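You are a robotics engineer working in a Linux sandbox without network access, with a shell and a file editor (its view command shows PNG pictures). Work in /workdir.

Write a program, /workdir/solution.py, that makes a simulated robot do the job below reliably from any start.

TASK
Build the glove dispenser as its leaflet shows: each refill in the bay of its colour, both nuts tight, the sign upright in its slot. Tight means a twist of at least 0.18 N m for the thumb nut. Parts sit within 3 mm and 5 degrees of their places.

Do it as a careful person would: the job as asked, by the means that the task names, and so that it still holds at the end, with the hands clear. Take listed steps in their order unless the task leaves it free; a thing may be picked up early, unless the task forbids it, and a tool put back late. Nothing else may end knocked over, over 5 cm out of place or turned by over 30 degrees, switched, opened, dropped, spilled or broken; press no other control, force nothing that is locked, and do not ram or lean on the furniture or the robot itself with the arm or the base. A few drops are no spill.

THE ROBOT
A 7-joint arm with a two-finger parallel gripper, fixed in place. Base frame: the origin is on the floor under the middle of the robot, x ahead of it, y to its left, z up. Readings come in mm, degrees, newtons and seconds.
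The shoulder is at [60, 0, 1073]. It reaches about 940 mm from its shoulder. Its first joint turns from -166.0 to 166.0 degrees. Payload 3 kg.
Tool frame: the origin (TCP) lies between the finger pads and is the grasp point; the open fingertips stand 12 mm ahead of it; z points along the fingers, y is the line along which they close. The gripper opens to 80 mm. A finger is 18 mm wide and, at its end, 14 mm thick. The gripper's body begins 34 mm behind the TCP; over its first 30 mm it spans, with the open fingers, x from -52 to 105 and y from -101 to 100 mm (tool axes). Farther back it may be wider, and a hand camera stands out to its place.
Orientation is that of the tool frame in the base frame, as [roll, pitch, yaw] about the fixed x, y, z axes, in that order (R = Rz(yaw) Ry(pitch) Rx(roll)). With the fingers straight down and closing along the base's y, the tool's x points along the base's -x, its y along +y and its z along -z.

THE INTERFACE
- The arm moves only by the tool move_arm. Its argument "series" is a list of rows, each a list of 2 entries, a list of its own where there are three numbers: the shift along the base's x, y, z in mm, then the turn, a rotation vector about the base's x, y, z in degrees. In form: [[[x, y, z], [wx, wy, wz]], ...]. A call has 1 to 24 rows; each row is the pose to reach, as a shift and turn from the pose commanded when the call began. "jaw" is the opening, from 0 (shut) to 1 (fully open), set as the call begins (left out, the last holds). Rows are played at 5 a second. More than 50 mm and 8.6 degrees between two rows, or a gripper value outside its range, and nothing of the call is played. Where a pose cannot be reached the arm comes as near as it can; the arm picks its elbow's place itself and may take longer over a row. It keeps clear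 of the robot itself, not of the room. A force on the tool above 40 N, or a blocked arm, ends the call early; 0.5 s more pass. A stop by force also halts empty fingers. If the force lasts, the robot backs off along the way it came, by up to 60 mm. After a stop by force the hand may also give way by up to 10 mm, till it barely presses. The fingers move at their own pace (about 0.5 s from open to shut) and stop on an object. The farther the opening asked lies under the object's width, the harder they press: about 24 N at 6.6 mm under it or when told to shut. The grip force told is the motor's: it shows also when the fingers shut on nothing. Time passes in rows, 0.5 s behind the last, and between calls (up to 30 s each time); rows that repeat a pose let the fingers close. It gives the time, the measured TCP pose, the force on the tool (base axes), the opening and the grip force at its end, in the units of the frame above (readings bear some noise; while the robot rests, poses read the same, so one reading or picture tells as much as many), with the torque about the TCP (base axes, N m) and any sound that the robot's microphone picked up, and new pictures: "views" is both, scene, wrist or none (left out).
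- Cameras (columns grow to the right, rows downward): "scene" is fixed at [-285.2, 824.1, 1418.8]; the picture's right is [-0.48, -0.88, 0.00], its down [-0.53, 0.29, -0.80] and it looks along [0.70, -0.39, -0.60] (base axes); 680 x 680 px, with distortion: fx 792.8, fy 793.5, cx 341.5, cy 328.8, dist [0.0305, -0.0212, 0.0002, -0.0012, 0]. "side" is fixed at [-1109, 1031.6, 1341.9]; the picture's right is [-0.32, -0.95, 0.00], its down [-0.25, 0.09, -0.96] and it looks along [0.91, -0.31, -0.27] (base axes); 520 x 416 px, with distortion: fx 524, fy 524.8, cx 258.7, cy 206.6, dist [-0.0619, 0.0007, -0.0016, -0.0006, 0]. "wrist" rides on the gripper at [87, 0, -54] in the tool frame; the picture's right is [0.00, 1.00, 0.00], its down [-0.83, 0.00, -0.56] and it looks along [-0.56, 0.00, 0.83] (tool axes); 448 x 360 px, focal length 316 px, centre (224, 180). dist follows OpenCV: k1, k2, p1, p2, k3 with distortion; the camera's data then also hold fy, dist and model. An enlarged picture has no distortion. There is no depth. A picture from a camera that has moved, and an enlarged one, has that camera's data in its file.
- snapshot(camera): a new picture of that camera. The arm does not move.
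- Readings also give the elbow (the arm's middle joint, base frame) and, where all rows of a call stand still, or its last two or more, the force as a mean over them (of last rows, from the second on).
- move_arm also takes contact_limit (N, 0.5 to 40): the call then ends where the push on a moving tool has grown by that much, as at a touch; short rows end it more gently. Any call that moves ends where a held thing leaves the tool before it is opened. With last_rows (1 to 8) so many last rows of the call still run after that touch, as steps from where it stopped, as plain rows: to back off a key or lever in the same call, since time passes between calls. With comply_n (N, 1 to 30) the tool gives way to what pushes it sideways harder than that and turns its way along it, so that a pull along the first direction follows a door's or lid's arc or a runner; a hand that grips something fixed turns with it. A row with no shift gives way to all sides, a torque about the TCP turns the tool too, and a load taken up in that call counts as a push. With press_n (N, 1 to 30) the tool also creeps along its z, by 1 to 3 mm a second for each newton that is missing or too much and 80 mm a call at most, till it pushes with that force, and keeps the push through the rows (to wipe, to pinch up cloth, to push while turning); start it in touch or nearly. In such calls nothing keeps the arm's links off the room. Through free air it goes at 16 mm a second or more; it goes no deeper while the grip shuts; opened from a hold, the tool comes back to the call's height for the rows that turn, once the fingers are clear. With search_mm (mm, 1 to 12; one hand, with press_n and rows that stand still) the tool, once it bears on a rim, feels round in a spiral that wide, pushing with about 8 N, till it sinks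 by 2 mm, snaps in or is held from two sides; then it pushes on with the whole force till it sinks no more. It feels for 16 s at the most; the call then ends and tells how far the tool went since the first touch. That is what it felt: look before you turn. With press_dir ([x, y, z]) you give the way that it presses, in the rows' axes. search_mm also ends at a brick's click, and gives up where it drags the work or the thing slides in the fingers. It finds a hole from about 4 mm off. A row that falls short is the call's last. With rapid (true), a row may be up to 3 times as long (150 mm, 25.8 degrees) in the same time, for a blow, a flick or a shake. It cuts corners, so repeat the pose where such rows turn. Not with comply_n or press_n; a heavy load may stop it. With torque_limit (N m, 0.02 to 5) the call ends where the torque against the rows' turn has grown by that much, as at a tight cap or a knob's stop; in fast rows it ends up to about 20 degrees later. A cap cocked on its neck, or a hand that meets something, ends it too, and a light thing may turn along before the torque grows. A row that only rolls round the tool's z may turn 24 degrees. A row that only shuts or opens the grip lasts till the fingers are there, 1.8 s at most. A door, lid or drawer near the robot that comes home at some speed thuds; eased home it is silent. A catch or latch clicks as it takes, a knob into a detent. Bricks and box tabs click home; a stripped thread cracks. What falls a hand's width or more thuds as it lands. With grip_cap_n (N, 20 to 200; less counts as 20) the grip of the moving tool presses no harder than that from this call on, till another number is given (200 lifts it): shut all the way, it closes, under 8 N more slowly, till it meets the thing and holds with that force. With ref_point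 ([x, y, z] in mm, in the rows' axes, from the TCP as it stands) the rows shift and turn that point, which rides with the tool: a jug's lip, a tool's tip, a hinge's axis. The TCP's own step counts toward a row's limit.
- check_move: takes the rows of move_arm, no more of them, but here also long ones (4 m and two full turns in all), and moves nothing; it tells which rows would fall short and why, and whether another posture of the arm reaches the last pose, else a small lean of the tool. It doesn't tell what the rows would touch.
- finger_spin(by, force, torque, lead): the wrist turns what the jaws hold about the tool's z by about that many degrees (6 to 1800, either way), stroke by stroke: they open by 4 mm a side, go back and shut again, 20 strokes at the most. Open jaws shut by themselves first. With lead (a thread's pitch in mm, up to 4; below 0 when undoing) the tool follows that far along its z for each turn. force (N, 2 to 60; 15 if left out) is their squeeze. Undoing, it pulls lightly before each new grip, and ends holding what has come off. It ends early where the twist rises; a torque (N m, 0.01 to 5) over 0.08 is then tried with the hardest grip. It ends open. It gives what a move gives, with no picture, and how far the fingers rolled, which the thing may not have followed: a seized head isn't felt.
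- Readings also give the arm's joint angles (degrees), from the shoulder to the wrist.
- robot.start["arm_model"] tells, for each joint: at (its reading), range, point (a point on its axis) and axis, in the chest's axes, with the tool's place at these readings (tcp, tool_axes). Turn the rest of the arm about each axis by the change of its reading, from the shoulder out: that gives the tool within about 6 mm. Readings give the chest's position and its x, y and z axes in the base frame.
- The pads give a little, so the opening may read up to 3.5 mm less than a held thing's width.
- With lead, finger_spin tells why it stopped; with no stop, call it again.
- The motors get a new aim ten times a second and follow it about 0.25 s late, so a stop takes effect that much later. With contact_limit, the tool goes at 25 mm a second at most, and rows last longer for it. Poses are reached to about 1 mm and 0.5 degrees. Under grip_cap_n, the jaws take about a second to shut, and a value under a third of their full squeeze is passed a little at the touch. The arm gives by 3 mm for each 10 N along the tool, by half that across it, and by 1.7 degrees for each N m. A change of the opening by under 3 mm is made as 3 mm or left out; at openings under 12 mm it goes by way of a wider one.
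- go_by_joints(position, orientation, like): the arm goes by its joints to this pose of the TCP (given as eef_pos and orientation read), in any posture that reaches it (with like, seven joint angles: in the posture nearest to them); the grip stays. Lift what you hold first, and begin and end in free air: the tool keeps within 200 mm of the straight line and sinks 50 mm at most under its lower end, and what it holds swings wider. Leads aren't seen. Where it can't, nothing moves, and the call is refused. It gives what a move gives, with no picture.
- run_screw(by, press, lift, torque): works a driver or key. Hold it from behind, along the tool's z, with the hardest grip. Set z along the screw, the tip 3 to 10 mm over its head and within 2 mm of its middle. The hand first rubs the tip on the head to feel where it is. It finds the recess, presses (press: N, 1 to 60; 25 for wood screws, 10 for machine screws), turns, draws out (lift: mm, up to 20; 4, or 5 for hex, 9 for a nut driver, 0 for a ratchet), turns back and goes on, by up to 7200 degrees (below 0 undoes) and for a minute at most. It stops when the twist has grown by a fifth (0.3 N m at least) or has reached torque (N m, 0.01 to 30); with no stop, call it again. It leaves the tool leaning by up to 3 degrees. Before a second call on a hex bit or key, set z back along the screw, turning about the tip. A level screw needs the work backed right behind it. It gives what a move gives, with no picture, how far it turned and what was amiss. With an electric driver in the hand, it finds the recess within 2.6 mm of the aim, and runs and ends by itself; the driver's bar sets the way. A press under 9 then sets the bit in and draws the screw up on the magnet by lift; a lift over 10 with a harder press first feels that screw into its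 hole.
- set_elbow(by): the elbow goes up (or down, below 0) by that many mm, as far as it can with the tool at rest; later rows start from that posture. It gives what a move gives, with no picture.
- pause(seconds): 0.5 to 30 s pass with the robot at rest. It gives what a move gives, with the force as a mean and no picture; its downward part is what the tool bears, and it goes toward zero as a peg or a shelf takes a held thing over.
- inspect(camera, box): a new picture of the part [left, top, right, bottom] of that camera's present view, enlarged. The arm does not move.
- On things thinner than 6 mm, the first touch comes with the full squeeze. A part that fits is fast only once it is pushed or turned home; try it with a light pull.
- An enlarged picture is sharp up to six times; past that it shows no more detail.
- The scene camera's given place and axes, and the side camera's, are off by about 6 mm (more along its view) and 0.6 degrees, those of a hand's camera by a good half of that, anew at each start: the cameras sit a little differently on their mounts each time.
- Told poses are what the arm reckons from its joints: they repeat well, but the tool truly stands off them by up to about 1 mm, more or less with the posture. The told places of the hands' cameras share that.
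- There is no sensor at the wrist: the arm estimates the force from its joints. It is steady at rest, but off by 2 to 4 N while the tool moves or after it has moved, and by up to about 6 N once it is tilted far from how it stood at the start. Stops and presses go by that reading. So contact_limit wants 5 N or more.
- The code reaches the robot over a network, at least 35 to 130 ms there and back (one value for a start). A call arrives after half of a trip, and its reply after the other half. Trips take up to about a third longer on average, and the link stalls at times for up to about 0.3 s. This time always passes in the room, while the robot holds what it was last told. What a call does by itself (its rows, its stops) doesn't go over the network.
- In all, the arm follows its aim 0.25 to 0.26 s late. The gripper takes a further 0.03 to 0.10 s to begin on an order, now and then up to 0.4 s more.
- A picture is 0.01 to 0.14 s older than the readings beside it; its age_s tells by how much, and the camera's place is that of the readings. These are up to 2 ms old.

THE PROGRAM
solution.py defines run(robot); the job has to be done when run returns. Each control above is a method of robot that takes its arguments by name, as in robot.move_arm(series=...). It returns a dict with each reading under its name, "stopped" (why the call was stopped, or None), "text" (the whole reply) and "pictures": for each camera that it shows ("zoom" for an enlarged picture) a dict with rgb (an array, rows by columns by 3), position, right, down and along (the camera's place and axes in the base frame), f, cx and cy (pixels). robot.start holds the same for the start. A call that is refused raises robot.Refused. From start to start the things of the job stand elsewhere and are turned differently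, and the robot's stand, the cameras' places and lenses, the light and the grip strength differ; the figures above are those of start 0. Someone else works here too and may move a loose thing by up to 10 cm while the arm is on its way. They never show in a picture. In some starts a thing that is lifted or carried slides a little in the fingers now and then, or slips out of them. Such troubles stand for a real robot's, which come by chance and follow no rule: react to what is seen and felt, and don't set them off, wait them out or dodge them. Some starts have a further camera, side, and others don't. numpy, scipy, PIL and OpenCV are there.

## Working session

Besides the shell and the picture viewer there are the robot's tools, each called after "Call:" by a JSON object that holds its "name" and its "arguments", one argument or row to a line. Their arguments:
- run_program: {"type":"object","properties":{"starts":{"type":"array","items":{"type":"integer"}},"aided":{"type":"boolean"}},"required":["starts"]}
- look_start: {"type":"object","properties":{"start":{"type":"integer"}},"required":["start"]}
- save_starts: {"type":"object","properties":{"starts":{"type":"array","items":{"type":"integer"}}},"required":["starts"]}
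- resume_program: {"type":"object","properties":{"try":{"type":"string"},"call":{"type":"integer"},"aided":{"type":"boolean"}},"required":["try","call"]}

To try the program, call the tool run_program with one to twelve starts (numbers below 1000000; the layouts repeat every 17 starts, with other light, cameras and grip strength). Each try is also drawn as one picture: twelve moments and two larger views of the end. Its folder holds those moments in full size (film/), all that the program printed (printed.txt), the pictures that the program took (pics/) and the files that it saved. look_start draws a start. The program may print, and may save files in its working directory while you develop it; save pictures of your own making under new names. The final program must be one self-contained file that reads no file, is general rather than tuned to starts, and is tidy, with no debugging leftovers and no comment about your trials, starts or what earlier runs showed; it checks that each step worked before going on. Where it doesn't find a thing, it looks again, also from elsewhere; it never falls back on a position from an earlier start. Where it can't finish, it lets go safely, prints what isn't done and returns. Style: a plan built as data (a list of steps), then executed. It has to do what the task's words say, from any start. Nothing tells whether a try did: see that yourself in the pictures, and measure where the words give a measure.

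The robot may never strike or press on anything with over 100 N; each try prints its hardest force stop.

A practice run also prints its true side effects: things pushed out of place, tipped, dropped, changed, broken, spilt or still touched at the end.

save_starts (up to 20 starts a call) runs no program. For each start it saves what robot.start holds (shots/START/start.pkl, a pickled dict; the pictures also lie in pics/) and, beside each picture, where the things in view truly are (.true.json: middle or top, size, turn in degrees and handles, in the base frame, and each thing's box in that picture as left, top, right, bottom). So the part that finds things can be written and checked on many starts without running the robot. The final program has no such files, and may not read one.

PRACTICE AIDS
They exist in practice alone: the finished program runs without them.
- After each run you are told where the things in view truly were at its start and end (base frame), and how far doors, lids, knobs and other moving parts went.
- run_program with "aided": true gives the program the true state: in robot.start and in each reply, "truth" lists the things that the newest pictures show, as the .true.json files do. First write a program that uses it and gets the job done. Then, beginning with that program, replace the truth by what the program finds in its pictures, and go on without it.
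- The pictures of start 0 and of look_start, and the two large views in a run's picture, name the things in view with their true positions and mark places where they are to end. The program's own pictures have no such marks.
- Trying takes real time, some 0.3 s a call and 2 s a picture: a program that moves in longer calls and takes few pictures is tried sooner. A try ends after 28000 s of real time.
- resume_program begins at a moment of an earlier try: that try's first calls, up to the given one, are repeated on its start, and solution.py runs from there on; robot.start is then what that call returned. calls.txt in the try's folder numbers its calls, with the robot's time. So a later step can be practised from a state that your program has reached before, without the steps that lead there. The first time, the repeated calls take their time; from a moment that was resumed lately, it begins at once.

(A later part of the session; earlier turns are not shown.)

```bash
cd /workdir && cat dev/src/e_kit.py dev/src/f_bench.py
```

```text
# ---------------------------------------------------------------- the kit

@dataclass(eq=False)
class Kind:
    name: str
    shape: Shape
    depth: float        # how far under its top the TCP takes it
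    offsets: tuple      # where along it the TCP may take it, the best place first
    entry: float        # how far over its seat it first meets the base
    round: bool = False


CHEEK = Kind("cheek", drilled_shape((9, 60, 36.5), STUD_Y, "white"), 11, (0, 14, -12, 26), STUD_TOP)
REFILLS = {colour: Kind(f"{colour} refill", refill_shape(colour), 7, (0, 14, -12, 28), 11) for colour in REFILL_COLOURS}
BAR = Kind("keeper bar", drilled_shape((12, 119, 5), STUD_X, "grey"), -4, (42, 50, 58, 66), STUD_TOP - 73)
NUT = Kind("thumb nut", nut_shape(), 0.5, (0,), STUD_TOP - 83, round=True)
SIGN = Kind("sign", sign_shape(), 13, (14, 26, 38), SLOT_TOP)
KIT = (CHEEK, CHEEK, *REFILLS.values(), BAR, NUT, NUT, SIGN)


@dataclass(eq=False)
class Part:
    kind: Kind
    pose: np.ndarray = None     # where it was last seen
    seat: np.ndarray = None     # its place on the base, once it is there

    def boxes(self):
        if self.kind.round:
            return [(self.pose @ turn(Z, angle), np.array([13, 5.4, 7.5])) for angle in (0, 45, 90, 135)]
        return boxes_of(self.kind.shape, self.pose)


# ---------------------------------------------------------------- looking at the bench

SURE = 0.7      # the share of a thing's edges that a picture must bear out


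class Bench:
    """What is known of the things on the table, and the looks that keep it up to date."""

    def __init__(self, robot, arm):
        self.robot, self.arm = robot, arm
        self.lens = inverse(arm.pose) @ Picture(robot.start["pictures"]["wrist"]).told
        self.mount = np.eye(4)
        self.base = self.base_shape = self.colours = None
        self.parts = [Part(kind) for kind in KIT]
        self.held = None

    @property
    def table(self):
        return self.base[2, 3] - 2 * PLATE[2] if self.base is not None else self.arm.shoulder[2] - 300

    def boxes(self, without=None, base=True):
        """Solid boxes of all that is known to stand on the table."""
        known = [part for part in self.parts if part.pose is not None and part is not without]
        return [box for part in known for box in part.boxes()] + (boxes_of(self.base_shape, self.base) if base else [])

    def picture(self, data):
        return Picture(data, self.mount, [(self.arm.pose @ pose, half) for pose, half in finger_boxes(self.arm.gap)])

    def snap(self):
        return self.picture(self.robot.snapshot(camera="wrist")["pictures"]["wrist"])

    def zoom(self, whole, points, margin):
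        """An enlarged picture of the part of the present view that holds the points."""
        pixels = np.clip(whole.project(np.array(points))[0], 0, whole.size)
        half = whole.size / 2 * np.clip(((np.ptp(pixels, axis=0) + 2 * margin) / whole.size).max(), 1 / 6, 0.8)
        middle = np.clip((pixels.min(0) + pixels.max(0)) / 2, half, whole.size - half)
        box = [int(value) for value in np.r_[middle - half, middle + half]]
        return self.picture(self.robot.inspect(camera="wrist", box=box)["pictures"]["zoom"])

    def travel(self, goal, under=FINGER_TIP, **options):
        """Go up, across and down to the goal; under is how far the hand or its load hangs below the TCP."""
        arm = self.arm
        safe = self.table + 160 + under
        if np.linalg.norm(difference(arm.pose, goal)[:2]) > 15 or apart(arm.pose, goal)[1] > 10:
            if arm.pose[2, 3] < safe - 3:
                arm.move(at_height(arm.pose, safe), step=30)
            if goal[2, 3] < safe - 3:
                arm.move(at_height(goal, safe), **options)
        arm.move(goal, **options)

    def view_pose(self, target, side, distance, tilt):
        """The tool's pose for a look at the target. The side turns the camera round it, from the robot's side."""
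        built_in = np.degrees(np.arccos(self.lens[2, 2]))
        tool = hand_pose(NONE, self.arm.azimuth(target) + 180 + side, tilt - built_in)
        camera = tool @ self.lens
        return shift(*(target - camera[:3, 2] * distance - camera[:3, 3])) @ tool

    def look_at(self, target, side, distance, tilt):
        """Take a picture from the view asked for, or from the nearest one that the arm reaches with ease."""
        options = [(self.view_pose(target, side * share, distance, tilt + more), 3 * (1 - share) + more / 15)
                   for share in (1, 0.85, 0.7, 0.5, 0) for more in (0, 6, 12, 18, 24, 30)]
        tool = min(options, key=lambda option: self.arm.strain(option[0]) + option[1])[0]
        self.travel(at_height(tool, max(tool[2, 3], self.table + 172)), jaw=1.0)
        return self.snap()

    def around(self, point, swing, radius):
        """The point of the table at a radius from the shoulder, swung round it from the given point."""
        return carry(turn(Z, self.arm.azimuth(point) + swing), X * radius) + [*self.arm.shoulder[:2], self.table]

    # the base

    def spot_base(self, picture):
        fits = [(fit_shape([picture], base_shape(colours), pose, (20, 20, 30, 1, 1, 10), radii=(6, 4, 2.5, 1.5, 0.9, 0.7)), colours)
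                for pose, colours in label_rows(picture)]
        fit, colours = max(fits, key=lambda entry: entry[0].score, default=(Fit(None), None))
        if fit.support < SURE or fit.seen < 0.5:
            return False
        self.base, self.colours, self.base_shape = level(fit.pose), colours, base_shape(colours)
        return True

    def find_base(self):
        scene = Picture(self.robot.snapshot(camera="scene")["pictures"]["scene"])
        if self.spot_base(scene):
            return
        aim = scene.eye + scene.camera[:3, 2] * (self.table - scene.eye[2]) / scene.camera[2, 2]
        for swing, radius in itertools.product((0, 25, -25, 55, -55, 90, -90), (620, 420)):
            if self.spot_base(self.look_at(self.around(aim, swing, radius), 0, 440, 18)):
                return
        raise Trouble("the base is nowhere to be seen")

    def calibrate(self):
        """Find how the hand camera sits, from looks at the base from all sides and at the fingers."""
        sightings = []
        for side, tilt in ((-85, 30), (0, 46), (0, 10), (80, 26), (165, 19)):
            picture = self.look_at(self.base[:3, 3], side, 310, tilt)
            starts = [self.base] + [pose for pose, colours in label_rows(picture) if colours == self.colours]
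            fits = [fit_shape([picture], self.base_shape, start, (20, 20, 30, 2, 2, 10), radii=(6, 4, 2.5, 1.5, 0.9, 0.7))
                    for start in starts]
            fit = max(fits, key=lambda fit: fit.score)
            if fit.support > SURE:
                self.base = level(fit.pose)
                sightings.append((picture, fit, np.diag([0.6, 0.6, 0.6, 0.06, 0.06, 0.06]) ** 2, None))
        if len(sightings) < 3:
            raise Trouble("the base did not show clearly from all sides")
        self.solve_mount(sightings)
        whole, tool = self.snap(), self.arm.pose
        pads = [self.zoom(whole, carry(tool, [[9, side * (self.arm.gap / 2 + 7), 0]]), 45) for side in (1, -1)]
        for pad in pads:
            pad.fingers = []
        fits = [fit_shape(pads, finger_shape(self.arm.gap), tool @ shift(z=back), (2, 2, 2, 0.02, 0.02, 0.02),
                          radii=(2, 1.2, 0.7, 0.4, 0.3)) for back in (0, 2, -2, 4, -4)]
        fit = max(fits, key=lambda fit: fit.support)
        if fit.support > 0.8:
            self.solve_mount(sightings + [(pads[0], fit, np.diag([0.15, 0.1, 0.4, 9, 9, 9]) ** 2, tool)])

    def solve_mount(self, sightings):
        """Sightings are a picture, a fit, its further uncertainty and the thing's pose if that is known."""
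        weights = [np.linalg.cholesky(np.linalg.inv(np.linalg.inv(fit.information) + noise)).T for _, fit, noise, _ in sightings]

        def residuals(values):
            mount, base = from_twist(values[:6]), self.base @ from_twist(values[6:])
            errors = [weight @ difference(picture.told @ mount @ inverse(picture.camera) @ fit.pose, base if known is None else known)
                      for (picture, fit, _, known), weight in zip(sightings, weights)]
            return np.concatenate(errors + [values[:6] / [4, 4, 8, 0.4, 0.4, 0.4], values[9:11] / 0.03])

        solution = least_squares(residuals, np.zeros(12))
        if abs(solution.fun).max() > 8:
            raise Trouble("the looks at the base disagree")
        self.mount, self.base = from_twist(solution.x[:6]), level(self.base @ from_twist(solution.x[6:]))

    def place_base(self, pose):
        self.base = pose
        for part in self.parts:
            if part.seat is not None:
                part.pose = pose @ part.seat

    def refit_base(self, pictures):
        """Bring the base's pose up to date, as the camera sees it from here."""
        fit = fit_shape(pictures, self.base_shape, self.base, (2, 2, 0.7, 0.08, 0.08, 0.6), self.boxes(base=False),
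                        radii=(3, 2, 1.2, 0.8, 0.6))
        if fit.support < 0.6:
            raise Trouble("the base is not where it was")
        self.place_base(fit.pose)
        return fit

    # the loose parts

    def fit_part(self, part, pictures, guess, slack=10):
        turning = 0.01 if part.kind.round else slack
        return fit_shape(pictures, part.kind.shape, guess, (slack, slack, 1.5, 0.5, 0.5, turning), self.boxes(without=part))

    def candidates(self, part, picture, middle, reach):
        """Good fits of a part standing within reach of the middle, where no other thing is known to be."""
        kind = part.kind
        rest = shift(z=self.table + TRAY_FLOOR + kind.shape.half[2])
        fits = [self.fit_part(part, [picture], guess)
                for guess in search_picture(picture, kind.shape, rest, middle, reach, 1 if kind.round else 180, 6)]
        fits = [fit for fit in fits if fit.support > SURE and fit.colour > 0.75 and fit.seen > 0.6
                and clearance(Part(kind, fit.pose).boxes(), self.boxes(without=part)) > -3]
        return sorted(fits, key=lambda fit: -fit.score)

    def survey(self):
        """Look over the table until all the parts are found."""
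        views = [(30, 0), (0, 0), (-30, 0), (-30, -70), (-30, 70), (30, -70), (30, 70), (0, 70), (60, 0), (-60, 0)]
        radius = np.linalg.norm((self.base[:3, 3] - self.arm.shoulder)[:2])
        for further, (swing, side) in itertools.product((50, -100, 180), views):
            missing = [part for part in self.parts if part.pose is None]
            if not missing:
                return
            target = self.around(self.base[:3, 3], swing * 620 / max(radius, 500), radius + further)
            picture = self.look_at(target, side, 440, 20)
            for part in missing:
                for fit in self.candidates(part, picture, target, 300)[:1]:
                    part.pose = fit.pose
```

```bash
cd /workdir && cat dev/src/g_build.py dev/dbg.py dev/probe.py; cat dev/draw.py dev/mont.py dev/lay.py
```

```text
# ---------------------------------------------------------------- handling the parts

HOVER = 16      # how far over its entry a part is lined up


@dataclass
class Grasp:
    tool: np.ndarray    # the tool's pose that takes the part
    grip: np.ndarray    # the part's pose in the tool's frame
    gap: float          # the opening on the way in
    seat: np.ndarray    # the part's place on the base, either way round
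    cost: float


class Builder:
    def __init__(self, robot):
        self.robot, self.arm = robot, Arm(robot)
        self.bench = Bench(robot, self.arm)
        self.grip = None

    def risk(self, tool, gap, obstacles):
        """Zero where the hand has room and reach to spare, above 10 where it does not fit."""
        room = clearance([(tool @ pose, half) for pose, half in hand_boxes(gap)[8:]], obstacles)
        finger_room = clearance([(tool @ pose, half) for pose, half in finger_boxes(gap)], obstacles)
        return (self.arm.strain(tool) + 4 * max(0, 1 - room / 14) ** 2 + 10 * (room < 2)
                + max(0, 1 - finger_room / 5) + 10 * (finger_room < 0.5))

    def plan_grasp(self, part, seat):
        """The grasp that suits both the part's present place and its seat."""
        kind, bench = part.kind, self.bench
        width, obstacles = 2 * kind.shape.half[0], bench.boxes(without=part)
        spins = [turn(Z, angle) for angle in range(0, 360, 10 if kind.round else 180)]
        options = []
        for (rank, offset), pitch in itertools.product(enumerate(kind.offsets), (0,) if kind.round else (0, 7, 14, 20, 26, -8, -16)):
            hold = hand_pose((0, offset, kind.shape.half[2] - kind.depth), 90, pitch)
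            takes = [(self.risk(tool, width + extra, obstacles) + 3 / extra, tool, width + extra)
                     for tool in (level(part.pose) @ spin @ hold for spin in spins) for extra in (8, 12, 18)]
            puts = [(self.risk(bench.base @ seat @ spin @ hold, width + 6, obstacles), seat @ spin) for spin in spins]
            take, put = min(takes, key=first), min(puts, key=first)
            options.append(Grasp(take[1], inverse(hold), take[2], put[1], take[0] + put[0] + 0.4 * rank + abs(pitch) / 14))
        grasp = min(options, key=lambda option: option.cost)
        if grasp.cost > 14:
            raise Trouble(f"no room to take the {kind.name}")
        return grasp

    def take(self, part, seat):
        """Take the part from where it stands. Gives its seat, turned the way that suits the grasp."""
        arm, bench, kind = self.arm, self.bench, part.kind
        grasp = self.plan_grasp(part, seat)
        for _ in range(3):
            above = raised(grasp.tool, 60)
            bench.travel(above, jaw=1.0)
            fit = bench.fit_part(part, [bench.snap()], part.pose, 4)
            if fit.support < SURE:
                raise Trouble(f"the {kind.name} is not where it was")
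            part.pose = fit.pose
            grasp = self.plan_grasp(part, seat)
            distance, angle = apart(raised(grasp.tool, 60), above)
            if distance < 8 and angle < 5:
                break
        start = raised(grasp.tool, kind.depth + FINGER_TIP + 8)
        arm.move(start, step=20, jaw=grasp.gap / OPENING)
        arm.settle(start, start[:3, 3])
        if arm.slide(grasp.tool[2, 3] - arm.pose[2, 3], 5, contact_limit=7):
            raise Trouble(f"the fingers met something on their way round the {kind.name}")
        arm.set_jaws(0)
        if not -4 < arm.gap - 2 * kind.shape.half[0] < 1.5:
            raise Trouble(f"the fingers missed the {kind.name}")
        self.grip = inverse(arm.pose) @ grasp.tool @ grasp.grip
        bench.held, part.pose = part, None
        if stop := arm.slide(25, 6):
            raise Trouble(stop)
        return grasp.seat

    def see_load(self, pictures):
        """Bring the held part's pose in the fingers up to date."""
        part, tool = self.bench.held, self.arm.pose
        slack = (1.5, 0.7, 2.5, 1, 2, 0.01) if part.kind.round else (4, 0.7, 3, 0.5, 4, 0.5)
        fit = fit_shape(pictures, part.kind.shape, tool @ self.grip, slack, radii=(4, 2.5, 1.5, 0.9, 0.6, 0.4), axes=tool[:3, :3])
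        if fit.support < 0.55:
            raise Trouble(f"the {part.kind.name} does not sit in the fingers as it should")
        self.grip, part.pose = inverse(tool) @ fit.pose, fit.pose
        return fit

    def line_up(self, seat):
        """Bring the held part to just over its entry, by looks at it and at the base."""
        arm, bench, kind = self.arm, self.bench, self.bench.held.kind
        foot = -Z * kind.shape.half[2]

        def goal(lift):
            return raised(bench.base @ seat, kind.entry + lift) @ inverse(self.grip)

        bench.travel(goal(HOVER), under=carry(self.grip, foot)[2] + 5)
        for _ in range(3):
            whole = bench.snap()
            end = foot + Y * (kind.shape.half[1] - 10) * np.sign(self.grip[0, 1]) * (not kind.round)
            points = [carry(arm.pose @ self.grip, end), carry(raised(bench.base @ seat, kind.entry), end)]
            pictures = [whole, bench.zoom(whole, points, 65)]
            self.see_load(pictures)
            bench.refit_base(pictures)
            distance, angle = apart(arm.pose, goal(HOVER))
            if distance < 3 and angle < 1.5:
                break
            arm.move(goal(HOVER), step=10, swing=3)
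        arm.slide(goal(4)[2, 3] - arm.pose[2, 3], 5)
        arm.settle(goal(4), carry(goal(4) @ self.grip, foot))

    def insert(self, seat):
        """Lower the held part until it bears. Gives how far over its seat it has stopped."""
        def height():
            return (self.arm.pose @ self.grip)[2, 3] - (self.bench.base @ seat)[2, 3]

        self.arm.slide(-height() - 4, 4, contact_limit=7)
        return height()

    def let_go(self):
        part = self.bench.held
        part.pose, self.bench.held = self.arm.pose @ self.grip, None
        self.arm.set_jaws(2 * part.kind.shape.half[0] + 6)
        self.arm.slide(50, 8)

    def fit(self, kind, seat):
        bench = self.bench
        loose = [part for part in bench.parts if part.kind is kind and part.seat is None]
        part = min(loose, key=lambda part: self.plan_grasp(part, seat).cost)
        seat = self.take(part, seat)
        self.line_up(seat)
        height = self.insert(seat)
        print(kind.name, "height", height)
        if kind.round:
            for _ in range(5):
                self.arm.note(self.robot.finger_spin(by=1800, lead=1.0, torque=0.3))
                print(self.arm.reply["text"])
                if "twist" in self.arm.reply["text"]:
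                    break
        self.let_go()
        part.seat, part.pose = seat, bench.base @ seat


def run(robot):
    builder = Builder(robot)
    bench = builder.bench
    bench.find_base()
    bench.calibrate()
    bench.survey()
    plan = [(CHEEK, shift(x, 0, 36.5)) for x in (-STUD_X, STUD_X)]
    plan += [(REFILLS[colour], shift(BAY_PITCH * (bench.colours.index(colour) - 1), 0, 36)) for colour in REFILL_COLOURS]
    plan += [(BAR, shift(0, STUD_Y, 78) @ turn(Z, 90))] + [(NUT, shift(x, STUD_Y, 90.5)) for x in (-STUD_X, STUD_X)]
    plan += [(SIGN, shift(0, SLOT_Y, 67.5) @ turn(Z, 90))]
    for kind, seat in plan:
        builder.fit(kind, seat)
    builder.arm.slide(80, 20)
import pickle, traceback, time as _time
np.set_printoptions(precision=2, suppress=True, linewidth=220)
LOG = []
class Spy:
    def __init__(self, robot):
        self._r = robot; self.start = robot.start; self.Refused = robot.Refused; self.n = 0; self.truth = {}
    def __getattr__(self, name):
        def call(**kw):
            r = getattr(self._r, name)(**kw); self.n += 1
            for t in r.get("truth") or []: self.truth.setdefault(t["name"], []).append(t)
            if "eef_pos" in r and name not in ("snapshot", "inspect"):
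                o = {k: (round(v, 2) if isinstance(v, float) else v) for k, v in kw.items() if k != "series"}
                s = kw.get("series")
                print(f"  #{self.n} t{r['time_s']:.0f} {name[:6]} {len(s) if s else ''} {s[-1] if s else ''} {o or ''} -> {r['eef_pos']} F{r['contact_force']} g{r['finger_gap']}/{r['finger_force']} q7 {r['joint angles'][6]} ez {r['elbow'][2]:.0f} {r['stopped'] or ''}")
                if r["stopped"] or name != "move_arm" or "sound" in r["text"] or "hear" in r["text"]: print("     TEXT", " | ".join(l for l in r["text"].splitlines() if not l.startswith(("time_s", "eef_pos", "orient", "contact_f", "finger_g", "finger_f", "joint", "elbow", "chest", "truth"))))
            return r
        return call
_fit_shape = fit_shape
def overlay(pic, shape, pose, boxes):
    k = 1.4
    im = cv2.resize((255 * (np.clip(pic.image[..., ::-1], 0, 255) / 255.) ** .7).astype(np.uint8), None, fx=k, fy=k, interpolation=cv2.INTER_CUBIC)
    m = Matches(pic, shape, pose, 0.6, boxes)
    if m.count:
        for u, ok in zip(pic.project(carry(pose, m.local))[0], m.near * m.firmness):
            cv2.circle(im, tuple((((u + .5) * k - .5) * 8).astype(int).tolist()), 7, (0, 255, 0) if ok > .5 else (0, 0, 255), -1, cv2.LINE_AA, 3)
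    return im
def fit_shape(pictures, shape, guess, slack, boxes=(), **kw):
    import sys
    f = _fit_shape(pictures, shape, guess, slack, boxes, **kw)
    who, up = sys._getframe(1).f_code.co_name, sys._getframe(2).f_code.co_name
    if who in ("see_load", "refit_base") or (who == "calibrate" and f.support > .7) or (who == "fit_part" and up not in ("candidates", "<listcomp>")):
        n = len(LOG); LOG.append(0)
        print(f" FIT{n} {who}<{up} sup {f.support:.2f} col {f.colour:.2f} seen {f.seen:.2f} moved {to_twist(inverse(guess) @ f.pose)} at {f.pose[:3, 3]} yaw {bearing(f.pose[:3, 0]):.2f} sd {np.sqrt(np.diag(np.linalg.inv(f.information)))}")
        cv2.imwrite(f"fit{n:03d}.jpg", np.hstack([overlay(p, shape, f.pose, boxes) for p in pictures]))
    return f
def _trace(cls, name):
    fn = getattr(cls, name)
    def w(self, *a, **k):
        if name not in ("plan_grasp",): print(f"> {name}", *[x.name if isinstance(x, Kind) else x.kind.name for x in a if isinstance(x, (Kind, Part))])
        try:
            r = fn(self, *a, **k)
        except Trouble as e:
            print(f"! {name}: {e}"); raise
        if name == "plan_grasp": print(f" GRASP {a[0].kind.name} cost {r.cost:.2f} gap {r.gap} grip {to_twist(inverse(r.grip))[:3]} pitch {np.degrees(np.arccos(min(1,-r.tool[2,2]))):.0f} posture {np.array(self.arm.posture(r.tool))} {np.array(self.arm.posture(self.bench.base @ r.seat @ inverse(r.grip)))}")
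        if name == "calibrate": print(" MOUNT", to_twist(self.mount), "BASE", self.base[:3, 3], bearing(self.base[:3, 0]))
        if name == "survey": print(" PARTS", [(p.kind.name, None if p.pose is None else np.round(p.pose[:3, 3], 1).tolist()) for p in self.parts])
        return r
    setattr(cls, name, w)
for _c in (Bench, Builder):
    for _n in list(vars(_c)):
        if callable(getattr(_c, _n)) and _n not in ("__init__", "boxes", "picture", "snap", "zoom", "travel", "view_pose", "around", "fit_part", "candidates", "risk", "place_base", "see_load", "refit_base", "look_at", "solve_mount", "spot_base") and not _n.startswith("_"): _trace(_c, _n)
_run = run
def run(robot):
    try:
        _run(Spy(robot))
    except Exception:
        print(traceback.format_exc()[-700:])
    print("cpu", _time.process_time()); print("." + " " * 3000 + ".")
_insert = Builder.insert
def probe(self, seat):
    arm, bench = self.arm, self.bench; kind = bench.held.kind
    S = bench.base @ seat; foot = -Z * kind.shape.half[2]; top = arm.pose[2, 3]
    def where(): return carry(inverse(S), carry(arm.pose @ self.grip, foot) ) - foot
    cur = np.zeros(3); good = []
    R = S[:3, :3]
    for off in [(0,0),(1,0),(2,0),(3,0),(-1,0),(-2,0),(-3,0),(0,1),(0,2),(0,3),(0,-1),(0,-2),(0,-3)]:
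        o = R @ np.r_[off, 0] * 0.8
        arm.nudge(np.r_[o - cur, NONE]); cur = o
        w0 = where()
        stop = arm.slide(-9, 2, contact_limit=7); w1 = where()
        tl = to_twist(inverse(S) @ arm.pose @ self.grip)[3:]
        print("PROBE", kind.name, off, w0[:2], "->", w1[:2], "depth %.1f" % (kind.entry - w1[2]), "STOP" if stop else "free", tl, R.T @ arm.force)
        if not stop: good.append((w1[:2], o))
        arm.slide(top - arm.pose[2, 3], 4)
    m = np.mean([g[0] for g in good], 0) if good else np.zeros(2)
    o = min(good, key=lambda g: np.linalg.norm(g[0] - m))[1] if good else np.zeros(3)
    print("PROBE centre", m)
    arm.nudge(np.r_[o - cur, NONE])
    h = _insert(self, seat)
    if h > 3 and not kind.round: raise Trouble("not in %.1f" % h)
    return h
Builder.insert = probe
import sys; sys.path.insert(0,'/workdir/dev')
from sol import *
from mont import mont
import pickle,time
np.set_printoptions(precision=2,suppress=True,linewidth=200)
def draw(pic,items,k=1.5,gamma=0.7):
    im=cv2.resize((255*(np.clip(pic.image[...,::-1],0,255)/255.)**gamma).astype(np.uint8),None,fx=k,fy=k,interpolation=cv2.INTER_CUBIC)
    for it in items:
        shape,pose=it[:2]; m=Matches(pic,shape,pose,0.7,it[2] if len(it)>2 else ())
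        if not m.count: continue
        for u,ok in zip(pic.project(carry(pose,m.local))[0],m.near*m.firmness):
            cv2.circle(im,tuple((((u+.5)*k-.5)*8).astype(int).tolist()),7,(0,255,0) if ok>.5 else (0,0,255),-1,cv2.LINE_AA,3)
    return im
def true_pose(t):
    T=shift(*t['centre'])@turn(Z,t['yaw'])
    if t['name']=='dispenser base': T[2,3]=730
    if t['name'] in('keeper bar','gloves sign'): T=T@turn(Z,90)
    return T
def load(l,mount=np.eye(4)):
    return Picture(l['pic'],mount,[(l['tool']@p,h) for p,h in finger_boxes(l['gap'])])
import json,glob
def rpic(run,n,mount=np.eye(4),gap=None):
    f=[f for f in glob.glob(f'/workdir/runs/{run}/pics/{n:03d}_*.json') if 'true' not in f and ('wrist' in f or 'zoom' in f)][0]
    d=json.load(open(f)); d['rgb']=cv2.imread(f[:-4]+'png')[...,::-1]
    return Picture(d,mount)
import sys, cv2, numpy as np
def mont(ims, cols, size=None, labels=None):
    out=[]
    for i,im in enumerate(ims):
        if size: im=cv2.resize(im,size,interpolation=cv2.INTER_AREA if im.shape[1]>size[0] else cv2.INTER_CUBIC)
        im=im.copy()
        if labels: cv2.putText(im,str(labels[i]),(4,16),0,0.55,(0,255,255),2)
        out.append(im)
    h=max(i.shape[0] for i in out); w=max(i.shape[1] for i in out)
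    rows=(len(out)+cols-1)//cols
    M=np.zeros((rows*h,cols*w,3),np.uint8)
    for i,im in enumerate(out):
        M[(i//cols)*h:(i//cols)*h+im.shape[0],(i%cols)*w:(i%cols)*w+im.shape[1]]=im
    return M
if __name__=='__main__':
    out,cols=sys.argv[1],int(sys.argv[2]); fs=sys.argv[3:]
    cv2.imwrite(out,mont([cv2.imread(f) for f in fs],cols,labels=[f.split('/')[-1][:-4] for f in fs]))
import json,glob,pickle,numpy as np,cv2
from mont import mont
def things(s):
    out={}
    for f in glob.glob(f'/workdir/shots/{s}/pics/*.true.json'):
        for t in json.load(open(f))['things']: out[(t['name'],tuple(t['centre']))]=t
    for f in glob.glob(f'/workdir/runs/009_start{s}/log.pkl'):
        for l in pickle.load(open(f,'rb')):
            for t in l['truth']: out[(t['name'],tuple(t['centre']))]=t
    return [t for t in out.values() if 'foot_top_z' in t]
if __name__=='__main__':
  ims=[]; names={}
  for s in range(17):
    T=things(s); b=[t for t in T if t['name']=='dispenser base'][0]
    az=np.arctan2(b['centre'][1],b['centre'][0]-60); c,sn=np.cos(az),np.sin(az)
    im=np.full((300,440,3),255,np.uint8)
    def P(x,y):
        x-=60; r,t=c*x+sn*y,-sn*x+c*y
        return int(220-t*.33),int(400-r*.33)
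    cv2.circle(im,(220,400),int(805*.33),(200,200,200))
    for t in T:
        names.setdefault(t['name'],[]).append(t['foot_top_z'][1]-720)
        a=np.radians(t['yaw']); u=np.array([np.cos(a),np.sin(a)]); v=np.array([-u[1],u[0]])
        pts=[P(*(np.array(t['centre'][:2])+i*u*t['size'][0]/2+j*v*t['size'][1]/2)) for i,j in((1,1),(1,-1),(-1,-1),(-1,1))]
        h=t['foot_top_z'][1]-720
        col=(0,0,255) if h>200 else (255,0,0) if h>100 else (0,130,0) if h>40 else (120,120,120)
        cv2.polylines(im,[np.array(pts)],True,col,1,cv2.LINE_AA)
        if t['name']=='dispenser base':
            for i in(1,-1): cv2.circle(im,P(*(np.array(t['centre'][:2])+i*u*109+v*44)),2,(0,0,0),-1)
    cv2.putText(im,str(s),(5,20),0,.6,(0,0,0),2); ims.append(im)
  cv2.imwrite('/workdir/v/a.png',mont(ims,5)); print({k:(len(v),max(v)) for k,v in names.items()})
```

```bash
cd /workdir && ls runs runs/013_start0 && tail -c 5000 runs/013_start0/printed.txt | cut -c1-260; cat shots/0/pics/000_scene.true.json | head -c 1500
```

```text
runs:
002_start6
003_start6
004_start6
005_start6
006_start3
007_start3
008_start3
009_start0
009_start1
009_start2
009_start3
009_start4
009_start5
009_start7
009_start8
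009_start9
010_start0
011_start0
012_start0
013_start0

runs/013_start0:
calls.txt
film
film.png
log.pkl
pics
printed.txt
solution.py
{"time_s": 0.0, "things": [{"name": "dispenser base", "centre": [435.0, 480.0, 774.0], "size": [240.0, 174.0, 108.0], "yaw": -47.0, "tilt": 0, "foot_top_z": [720.0, 828.0], "box": [221, 272, 405, 467]}, {"name": "side cheek", "centre": [195.0, 643.0, 760.0], "size": [18.0, 120.0, 73.0], "yaw": -41.0, "tilt": 0, "foot_top_z": [724.0, 797.0], "box": [216, 508, 340, 589]}, {"name": "side cheek", "centre": [255.0, 591.0, 760.0], "size": [18.0, 120.0, 73.0], "yaw": -41.0, "tilt": 0, "foot_top_z": [724.0, 797.0], "box": [242, 451, 356, 527]}, {"name": "blue glove refill", "centre": [277.0, 778.0, 760.0], "size": [40.0, 116.0, 72.0], "yaw": -41.0, "tilt": 0, "foot_top_z": [724.0, 796.0], "box": [55, 495, 190, 592]}, {"name": "green glove refill", "centre": [327.0, 735.0, 760.0], "size": [40.0, 116.0, 72.0], "yaw": -41.0, "tilt": 0, "foot_top_z": [724.0, 796.0], "box": [86, 450, 211, 540]}, {"name": "orange glove refill", "centre": [377.0, 692.0, 760.0], "size": [40.0, 116.0, 72.0], "yaw": -41.0, "tilt": 0, "foot_top_z": [724.0, 796.0], "box": [115, 409, 231, 493]}, {"name": "keeper bar", "centre": [622.0, 351.0, 729.0], "size": [238.0, 24.0, 10.0], "yaw": 37.0, "tilt": 0, "foot_top_z": [724.0, 734.0], "box": [266, 266, 411, 315]}, {"name": "gloves sign", "centre": [730.0, 315.0, 791.0], "size": [150.0, 4.0, 135.0], "yaw": 37.0, "tilt": 0, "foot_top_z": [724.0, 859.0], "box": [282, 171, 368, 265]}, {"name": "thumb nut", "centre": [626.0, 245.0, 731.0], "size": [26.0, 26.0, 15.0], "ya
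```

View /workdir/start0/pics/000_scene.png

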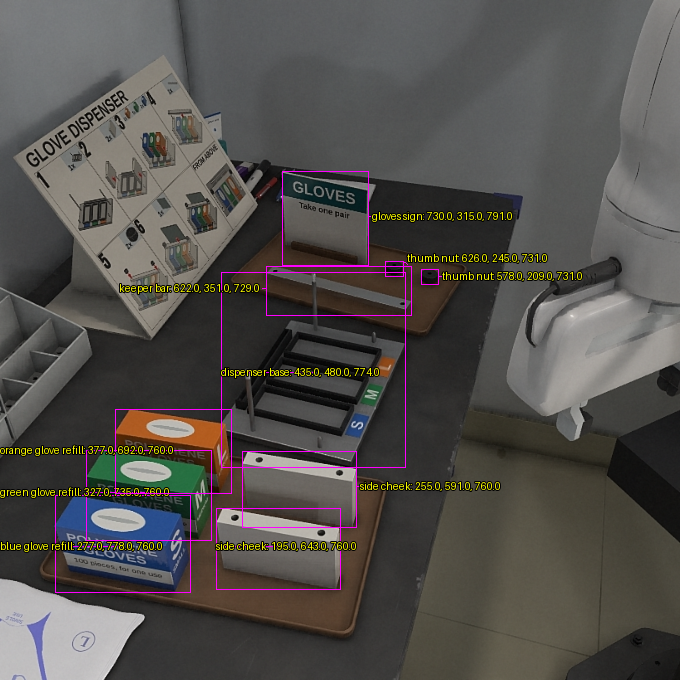

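```bash
cd /workdir && ls runs/012_start0 runs/013_start0 runs/013_start0/pics | head -120; grep -v '^\s*$' runs/013_start0/printed.txt | cut -c1-230 | tail -50
```

```text
runs/012_start0:
calls.txt
film
film.png
fit000.jpg
fit001.jpg
fit002.jpg
fit003.jpg
fit004.jpg
fit005.jpg
fit006.jpg
fit007.jpg
fit008.jpg
fit009.jpg
fit010.jpg
fit011.jpg
fit012.jpg
fit013.jpg
fit014.jpg
fit015.jpg
fit016.jpg
fit017.jpg
fit018.jpg
fit019.jpg
pics
printed.txt
solution.py

runs/013_start0:
calls.txt
film
film.png
log.pkl
pics
printed.txt
solution.py

runs/013_start0/pics:
000_scene.json
000_scene.png
000_side.json
000_side.png
000_wrist.json
000_wrist.png
```

```bash
cd /workdir && cat runs/013_start0/calls.txt | tail -5; head -c 600 runs/013_start0/solution.py; echo; wc runs/013_start0/printed.txt;  grep -v '^\s*$' runs/012_start0/printed.txt | cut -c1-220 | grep -E "FIT|PROBE|GRASP|MOUNT|^>|^!" | tail -70
```

```text
65 54.4 s move_arm
66 55.1 s move_arm
67 55.9 s move_arm
68 56.6 s move_arm
69 57.4 s move_arm
"""Build the glove dispenser: cheeks, refills, keeper bar, thumb nuts, sign.

Lengths are in mm and angles in degrees. A pose is a 4 x 4 matrix in the robot's base frame.
Things are found by fitting their edge models to pictures, chiefly those of the hand camera.
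"""
import itertools
from dataclasses import dataclass, field

import cv2
import numpy as np
from scipy.optimize import least_squares
from scipy.spatial.transform import Rotation

X, Y, Z = np.eye(3)


class Trouble(Exception):
    """One attempt at a step has failed; the step may be tried again."""


# -------------------------------
0 0 0 runs/013_start0/printed.txt
> calibrate
 FIT0 calibrate<w sup 0.91 col 1.00 seen 0.90 moved [-0.32 -0.09  0.77  0.41 -0.37 -0.03] at [432.17 481.95 731.98] yaw -47.30 sd [0.09 0.06 0.16 0.07 0.06 0.04]
 FIT1 calibrate<w sup 0.84 col 1.00 seen 0.82 moved [ 2.61 -0.28 -0.36  0.52  0.05  0.07] at [433.74 479.85 731.61] yaw -47.23 sd [0.09 0.11 0.14 0.09 0.08 0.05]
 FIT2 calibrate<w sup 0.84 col 1.00 seen 0.82 moved [-0.14  0.32  0.13  0.52  0.05  0.09] at [433.74 479.85 731.61] yaw -47.23 sd [0.09 0.11 0.14 0.09 0.08 0.05]
 FIT3 calibrate<w sup 0.92 col 1.00 seen 0.86 moved [ 0.33  1.42  0.35  0.51 -0.09 -0.08] at [435.01 480.57 731.96] yaw -47.31 sd [0.06 0.05 0.17 0.09 0.15 0.04]
 FIT4 calibrate<w sup 0.93 col 1.00 seen 0.86 moved [-0.08 -0.03  0.71  0.51 -0.09 -0.09] at [435.01 480.57 731.97] yaw -47.31 sd [0.06 0.05 0.17 0.09 0.15 0.04]
 FIT5 calibrate<w sup 0.84 col 0.96 seen 0.99 moved [-1.18  1.77 -1.7   0.95  1.29 -0.59] at [435.51 482.64 730.26] yaw -47.89 sd [0.09 0.08 0.19 0.07 0.08 0.04]
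 FIT6 calibrate<w sup 0.95 col 0.96 seen 0.99 moved [-1.22 -0.4  -1.94  0.25  0.32 -0.01] at [436.2  482.67 731.6 ] yaw -47.45 sd [0.07 0.07 0.15 0.06 0.06 0.03]
 FIT7 calibrate<w sup 0.95 col 0.81 seen 0.96 moved [-4.24 -0.45  1.1   0.03  0.04  0.07] at [433.   485.48 732.7 ] yaw -47.38 sd [0.06 0.06 0.12 0.07 0.07 0.03]
 FIT8 calibrate<w sup 0.95 col 0.81 seen 0.96 moved [-0.63  1.01  0.1   0.03  0.05  0.26] at [433.01 485.48 732.7 ] yaw -47.38 sd [0.06 0.06 0.12 0.07 0.07 0.03]
 FIT9 calibrate<w sup 1.00 col 1.00 seen 0.50 moved [ 0.9  -0.83  1.27 -0.   -0.    0.  ] at [459.96 504.29 948.42] yaw 37.00 sd [0.07 0.07 0.12 0.02 0.02 0.02]
 FIT10 calibrate<w sup 1.00 col 1.00 seen 0.50 moved [ 0.9  -0.83 -0.69 -0.    0.    0.  ] at [459.97 504.29 948.38] yaw 37.00 sd [0.07 0.07 0.12 0.02 0.02 0.02]
 FIT11 calibrate<w sup 1.00 col 1.00 seen 0.50 moved [ 0.9  -0.83 -2.66 -0.    0.    0.  ] at [459.97 504.29 948.35] yaw 37.00 sd [0.07 0.07 0.12 0.02 0.02 0.02]
 MOUNT [ 2.64  3.25  1.85  0.35 -0.04  0.02] BASE [433.69 482.83 730.92] -47.363353921657364
> survey
> fit cheek
 GRASP cheek cost 0.17 gap 36.0 grip [-0.   0.  25.5] pitch 0 posture [176.38  22.79] [ 164.57 -160.68]
  if name == "plan_grasp": print(f" GRASP {a[0].kind.name} cost {r.cost:.2f} gap {r.gap} grip {to_twist(inverse(r.grip))[:3]} pitch {np.degrees(np.arccos(-r.tool[2,2])):.0f} posture {np.array(self.arm.posture(r.tool))} {
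 GRASP cheek cost 0.17 gap 36.0 grip [-0.   0.  25.5] pitch nan posture [141.54  29.  ] [ 164.57 -160.68]
> take cheek
 GRASP cheek cost 0.17 gap 36.0 grip [-0.   0.  25.5] pitch 0 posture [176.38  22.79] [ 164.57 -160.68]
 FIT12 fit_part<take sup 1.00 col 1.00 seen 0.95 moved [ 1.21  0.11 -0.18  0.13 -0.09  0.14] at [254.09 594.41 759.75] yaw 139.15 sd [0.13 0.12 0.15 0.17 0.19 0.08]
 GRASP cheek cost 0.17 gap 36.0 grip [-0.   0.  25.5] pitch 0 posture [175.99  22.76] [ 164.57 -160.68]
> line_up
 FIT13 see_load<line_up sup 0.94 col 1.00 seen 0.63 moved [-0.03  1.92 -0.34 -0.23 -0.37 -0.02] at [361.84 564.73 880.32] yaw -46.97 sd [0.15 0.16 0.27 0.11 0.12 0.21]
 FIT14 refit_base<line_up sup 0.94 col 0.95 seen 0.42 moved [ 1.41 -1.56 -0.23  0.04 -0.02 -0.01] at [433.5  480.74 730.69] yaw -47.38 sd [0.06 0.09 0.16 0.07 0.07 0.05]
 FIT15 see_load<line_up sup 0.98 col 1.00 seen 0.63 moved [ 0.04  0.25 -0.15  0.16 -0.01  0.06] at [359.46 560.76 880.57] yaw -47.50 sd [0.14 0.15 0.29 0.11 0.13 0.19]
 FIT16 refit_base<line_up sup 0.94 col 0.96 seen 0.42 moved [ 0.04  0.32  0.73  0.02 -0.02 -0.02] at [433.76 480.93 731.42] yaw -47.40 sd [0.06 0.06 0.14 0.07 0.07 0.05]
> insert
PROBE cheek (0, 0) [ 0.25 -0.15] -> [ 0.38 -0.01] depth 5.3 free [ 0.07 -0.25 -0.01] [ 1.37  1.05 -0.7 ]
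PROBE cheek (1, 0) [0.17 0.06] -> [ 0.75 -0.35] depth 5.2 free [ 0.07 -0.25 -0.11] [ 1.33  0.41 -0.9 ]
PROBE cheek (2, 0) [ 1.73 -0.02] -> [ 0.94 -0.19] depth 4.7 free [ 0.07 -0.05  0.1 ] [-1.38 -0.77 -0.3 ]
PROBE cheek (3, 0) [ 2.83 -0.89] -> [ 2.53 -0.05] depth 1.5 STOP [ 0.47 -0.25 -0.11] [1.29 1.4  0.7 ]
PROBE cheek (-1, 0) [-0.63 -0.68] -> [-1.2  -0.57] depth 5.2 free [-0.13  0.05 -0.1 ] [ 1.59  0.99 -1.  ]
PROBE cheek (-2, 0) [-1.82 -0.94] -> [-1.22 -0.28] depth 5.4 free [-0.13  0.05 -0.1 ] [ 0.18  0.79 -0.9 ]
PROBE cheek (-3, 0) [-2.32 -0.89] -> [-2.57  0.2 ] depth 1.3 STOP [ 0.17  0.05 -0.1 ] [0.68 0.74 0.7 ]
PROBE cheek (0, 1) [-0.36 -0.02] -> [-0.43 -0.24] depth 2.1 STOP [ 0.07  0.05 -0.1 ] [ 1.25 -1.01 -0.1 ]
PROBE cheek (0, 2) [-0.47  0.89] -> [-0.38  1.88] depth 1.5 STOP [ 0.07  0.05 -0.1 ] [ 0.15 -0.28  0.7 ]
PROBE cheek (0, 3) [-0.36  1.61] -> [-0.43  2.78] depth 2.1 STOP [ 0.57  0.15 -0.1 ] [ 1.62  0.28 -0.9 ]
PROBE cheek (0, -1) [-0.05 -1.32] -> [ 0.07 -1.15] depth 5.0 free [ 0.07 -0.05 -0.1 ] [ 2.39  2.01 -0.6 ]
PROBE cheek (0, -2) [ 0.1  -1.85] -> [ 0.1  -1.75] depth 5.0 free [ 0.17 -0.05 -0.11] [ 1.95  0.79 -0.  ]
PROBE cheek (0, -3) [ 0.02 -3.02] -> [-0.08 -2.53] depth 5.5 free [ 0.17 -0.05 -0.11] [ 0.79  1.31 -0.9 ]
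PROBE centre [-0.03 -0.86]
> let_go
> fit cheek
 GRASP cheek cost 0.58 gap 36.0 grip [-0.   0.  25.5] pitch nan posture [141.54  29.  ] [ 201.74 -180.74]
> take cheek
 GRASP cheek cost 0.58 gap 36.0 grip [-0.   0.  25.5] pitch nan posture [141.54  29.  ] [ 201.74 -180.74]
 FIT17 fit_part<take sup 1.00 col 1.00 seen 0.96 moved [ 1.13  1.15  0.52 -0.23 -0.09 -0.09] at [193.13 646.07 760.14] yaw 139.13 sd [0.13 0.12 0.14 0.17 0.18 0.07]
 GRASP cheek cost 0.58 gap 36.0 grip [-0.   0.  25.5] pitch 0 posture [142.06  29.22] [ 201.74 -180.74]
> line_up
 FIT18 see_load<line_up sup 0.99 col 1.00 seen 0.64 moved [-0.45  1.61 -0.33 -0.08  0.6   0.42] at [508.22 402.66 881.12] yaw -46.86 sd [0.18 0.16 0.27 0.13 0.12 0.23]
 FIT19 refit_base<line_up sup 0.89 col 0.79 seen 0.39 moved [ 0.45 -0.32 -0.71  0.06 -0.02  0.44] at [433.83 480.39 730.72] yaw -46.96 sd [0.07 0.06 0.18 0.07 0.07 0.05]
> insert
PROBE cheek (0, 0) [ 0.42 -0.04] -> [ 0.34 -0.13] depth 4.9 free [0.2  0.25 0.2 ] [1.37 1.46 0.3 ]
PROBE cheek (1, 0) [0.27 0.24] -> [ 0.42 -0.19] depth 1.8 STOP [0.2  0.25 0.2 ] [ 2.23  1.06 -1.  ]
PROBE cheek (2, 0) [1.33 0.21] -> [ 0.78 -0.39] depth 1.8 STOP [0.2  0.25 0.2 ] [ 1.23  1.32 -0.2 ]
PROBE cheek (3, 0) [ 2.84 -0.66] -> [2.75 0.29] depth 0.8 STOP [0.5  0.25 0.2 ] [1.48 0.27 1.3 ]
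PROBE cheek (-1, 0) [-0.57 -0.12] -> [-0.54 -0.27] depth 1.7 STOP [0.1  0.15 0.2 ] [ 1.55  0.19 -1.9 ]
PROBE cheek (-2, 0) [-1.47 -0.65] -> [-1.27 -0.7 ] depth 5.2 free [-0.    0.05  0.2 ] [ 1.6   0.69 -0.5 ]
PROBE cheek (-3, 0) [-2.63  0.02] -> [-2.48  0.06] depth 1.0 STOP [0.4  0.05 0.2 ] [0.67 1.16 0.7 ]
PROBE cheek (0, 1) [-0.12  0.17] -> [-0.06  0.09] depth 0.8 STOP [-0.1  -0.05  0.2 ] [ 1.78  1.62 -0.51]
PROBE cheek (0, 2) [0.62 1.11] -> [0.59 2.39] depth 1.0 STOP [ 0.3  -0.05  0.2 ] [ 1.06  2.02 -0.31]
PROBE cheek (0, 3) [0.53 2.18] -> [0.66 2.64] depth 1.3 STOP [ 0.6  -0.05  0.3 ] [ 0.45  1.36 -1.3 ]
PROBE cheek (0, -1) [ 0.86 -1.29] -> [ 0.56 -1.31] depth 5.2 free [ 0.1  -0.25  0.3 ] [ 0.34  2.56 -1.11]
PROBE cheek (0, -2) [ 0.74 -2.14] -> [ 0.23 -1.96] depth 5.1 free [ 0.1  -0.25  0.3 ] [ 1.88  0.84 -0.6 ]
PROBE cheek (0, -3) [ 0.62 -2.71] -> [ 0.39 -2.38] depth 5.3 free [ 0.1  -0.25  0.3 ] [ 2.68  0.09 -1.2 ]
PROBE centre [ 0.05 -1.3 ]
! insert: not in 82.7
! fit: not in 82.7
```

```bash
cd /workdir && python dev/mont.py v/a.png 1 runs/012_start0/fit010.jpg runs/012_start0/fit011.jpg
```

```text
(no output)
```

```bash
cd /workdir && python dev/mont.py v/a.png 1 runs/012_start0/fit015.jpg runs/012_start0/fit016.jpg; diff <(sed -n '1,2000p' runs/013_start0/solution.py) dev/sol.py | head -120
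```

```text
262c262
<     shape.block(NONE, shape.half)
---
>     shape.block(NONE, shape.half, outline=False)
263a264,265
>     for start, end, out in shape.sides(Z * 67.5, 2, 75):
>         shape.line(start, end, Z, out, dark=out)
266,267c268,274
<         shape.paint("teal", face, (2 * face[0],), np.linspace(-69, 69, 6), (31, 64))
<         shape.paint("white", face, (2 * face[0],), np.linspace(-66, 66, 4), (-20,))
---
>         shape.paint("teal", face, (2 * face[0],), (-70, -64, -58, 58, 64, 70), (38, 47, 56))
>         for end in (Y, -Y):
>             corner = face * 2 + end * 75 - Z * 67.5
>             shape.line(corner, corner + Z * 135, face, end)
>             shape.line(corner, corner - end * 12, face, -Z)
>     for end in (Y, -Y):
>         shape.line(end * 75 - Z * 67.5 - X * 2, end * 75 - Z * 67.5 + X * 2, end, -Z)
1083,1098d1089
< 
< 
< import pickle
< def run(robot):
<     arm=Arm(robot); rng=np.random.default_rng(0); L=[]
<     arm.move(hand_pose((480,430,950),30))
<     def go(step,tag,n=2,**o):
<         t=arm.reply['time_s']
<         arm.play([np.array(step,float)]*n,**o); L.append((tag,np.array(step,float),arm.pose.copy(),arm.reply['time_s']-t,arm.reply['stopped']))
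<     go([0]*6,'z')
<     for a in (0,3,5):
<         for sgn in (1,-1):
<             for i in range(7):
<                 s=np.zeros(6); s[a]=sgn*(0.2 if a<3 else 0.1); go(s,f'a{a}',n=1,contact_limit=20)
<     for i in range(24): go(np.r_[np.round(rng.uniform(-1.,1.,2),1),(-1)**i*2,np.round(rng.uniform(-.3,.3,3),1)],'r',n=1,contact_limit=20)
<     pickle.dump(L,open('log.pkl','wb'))
```

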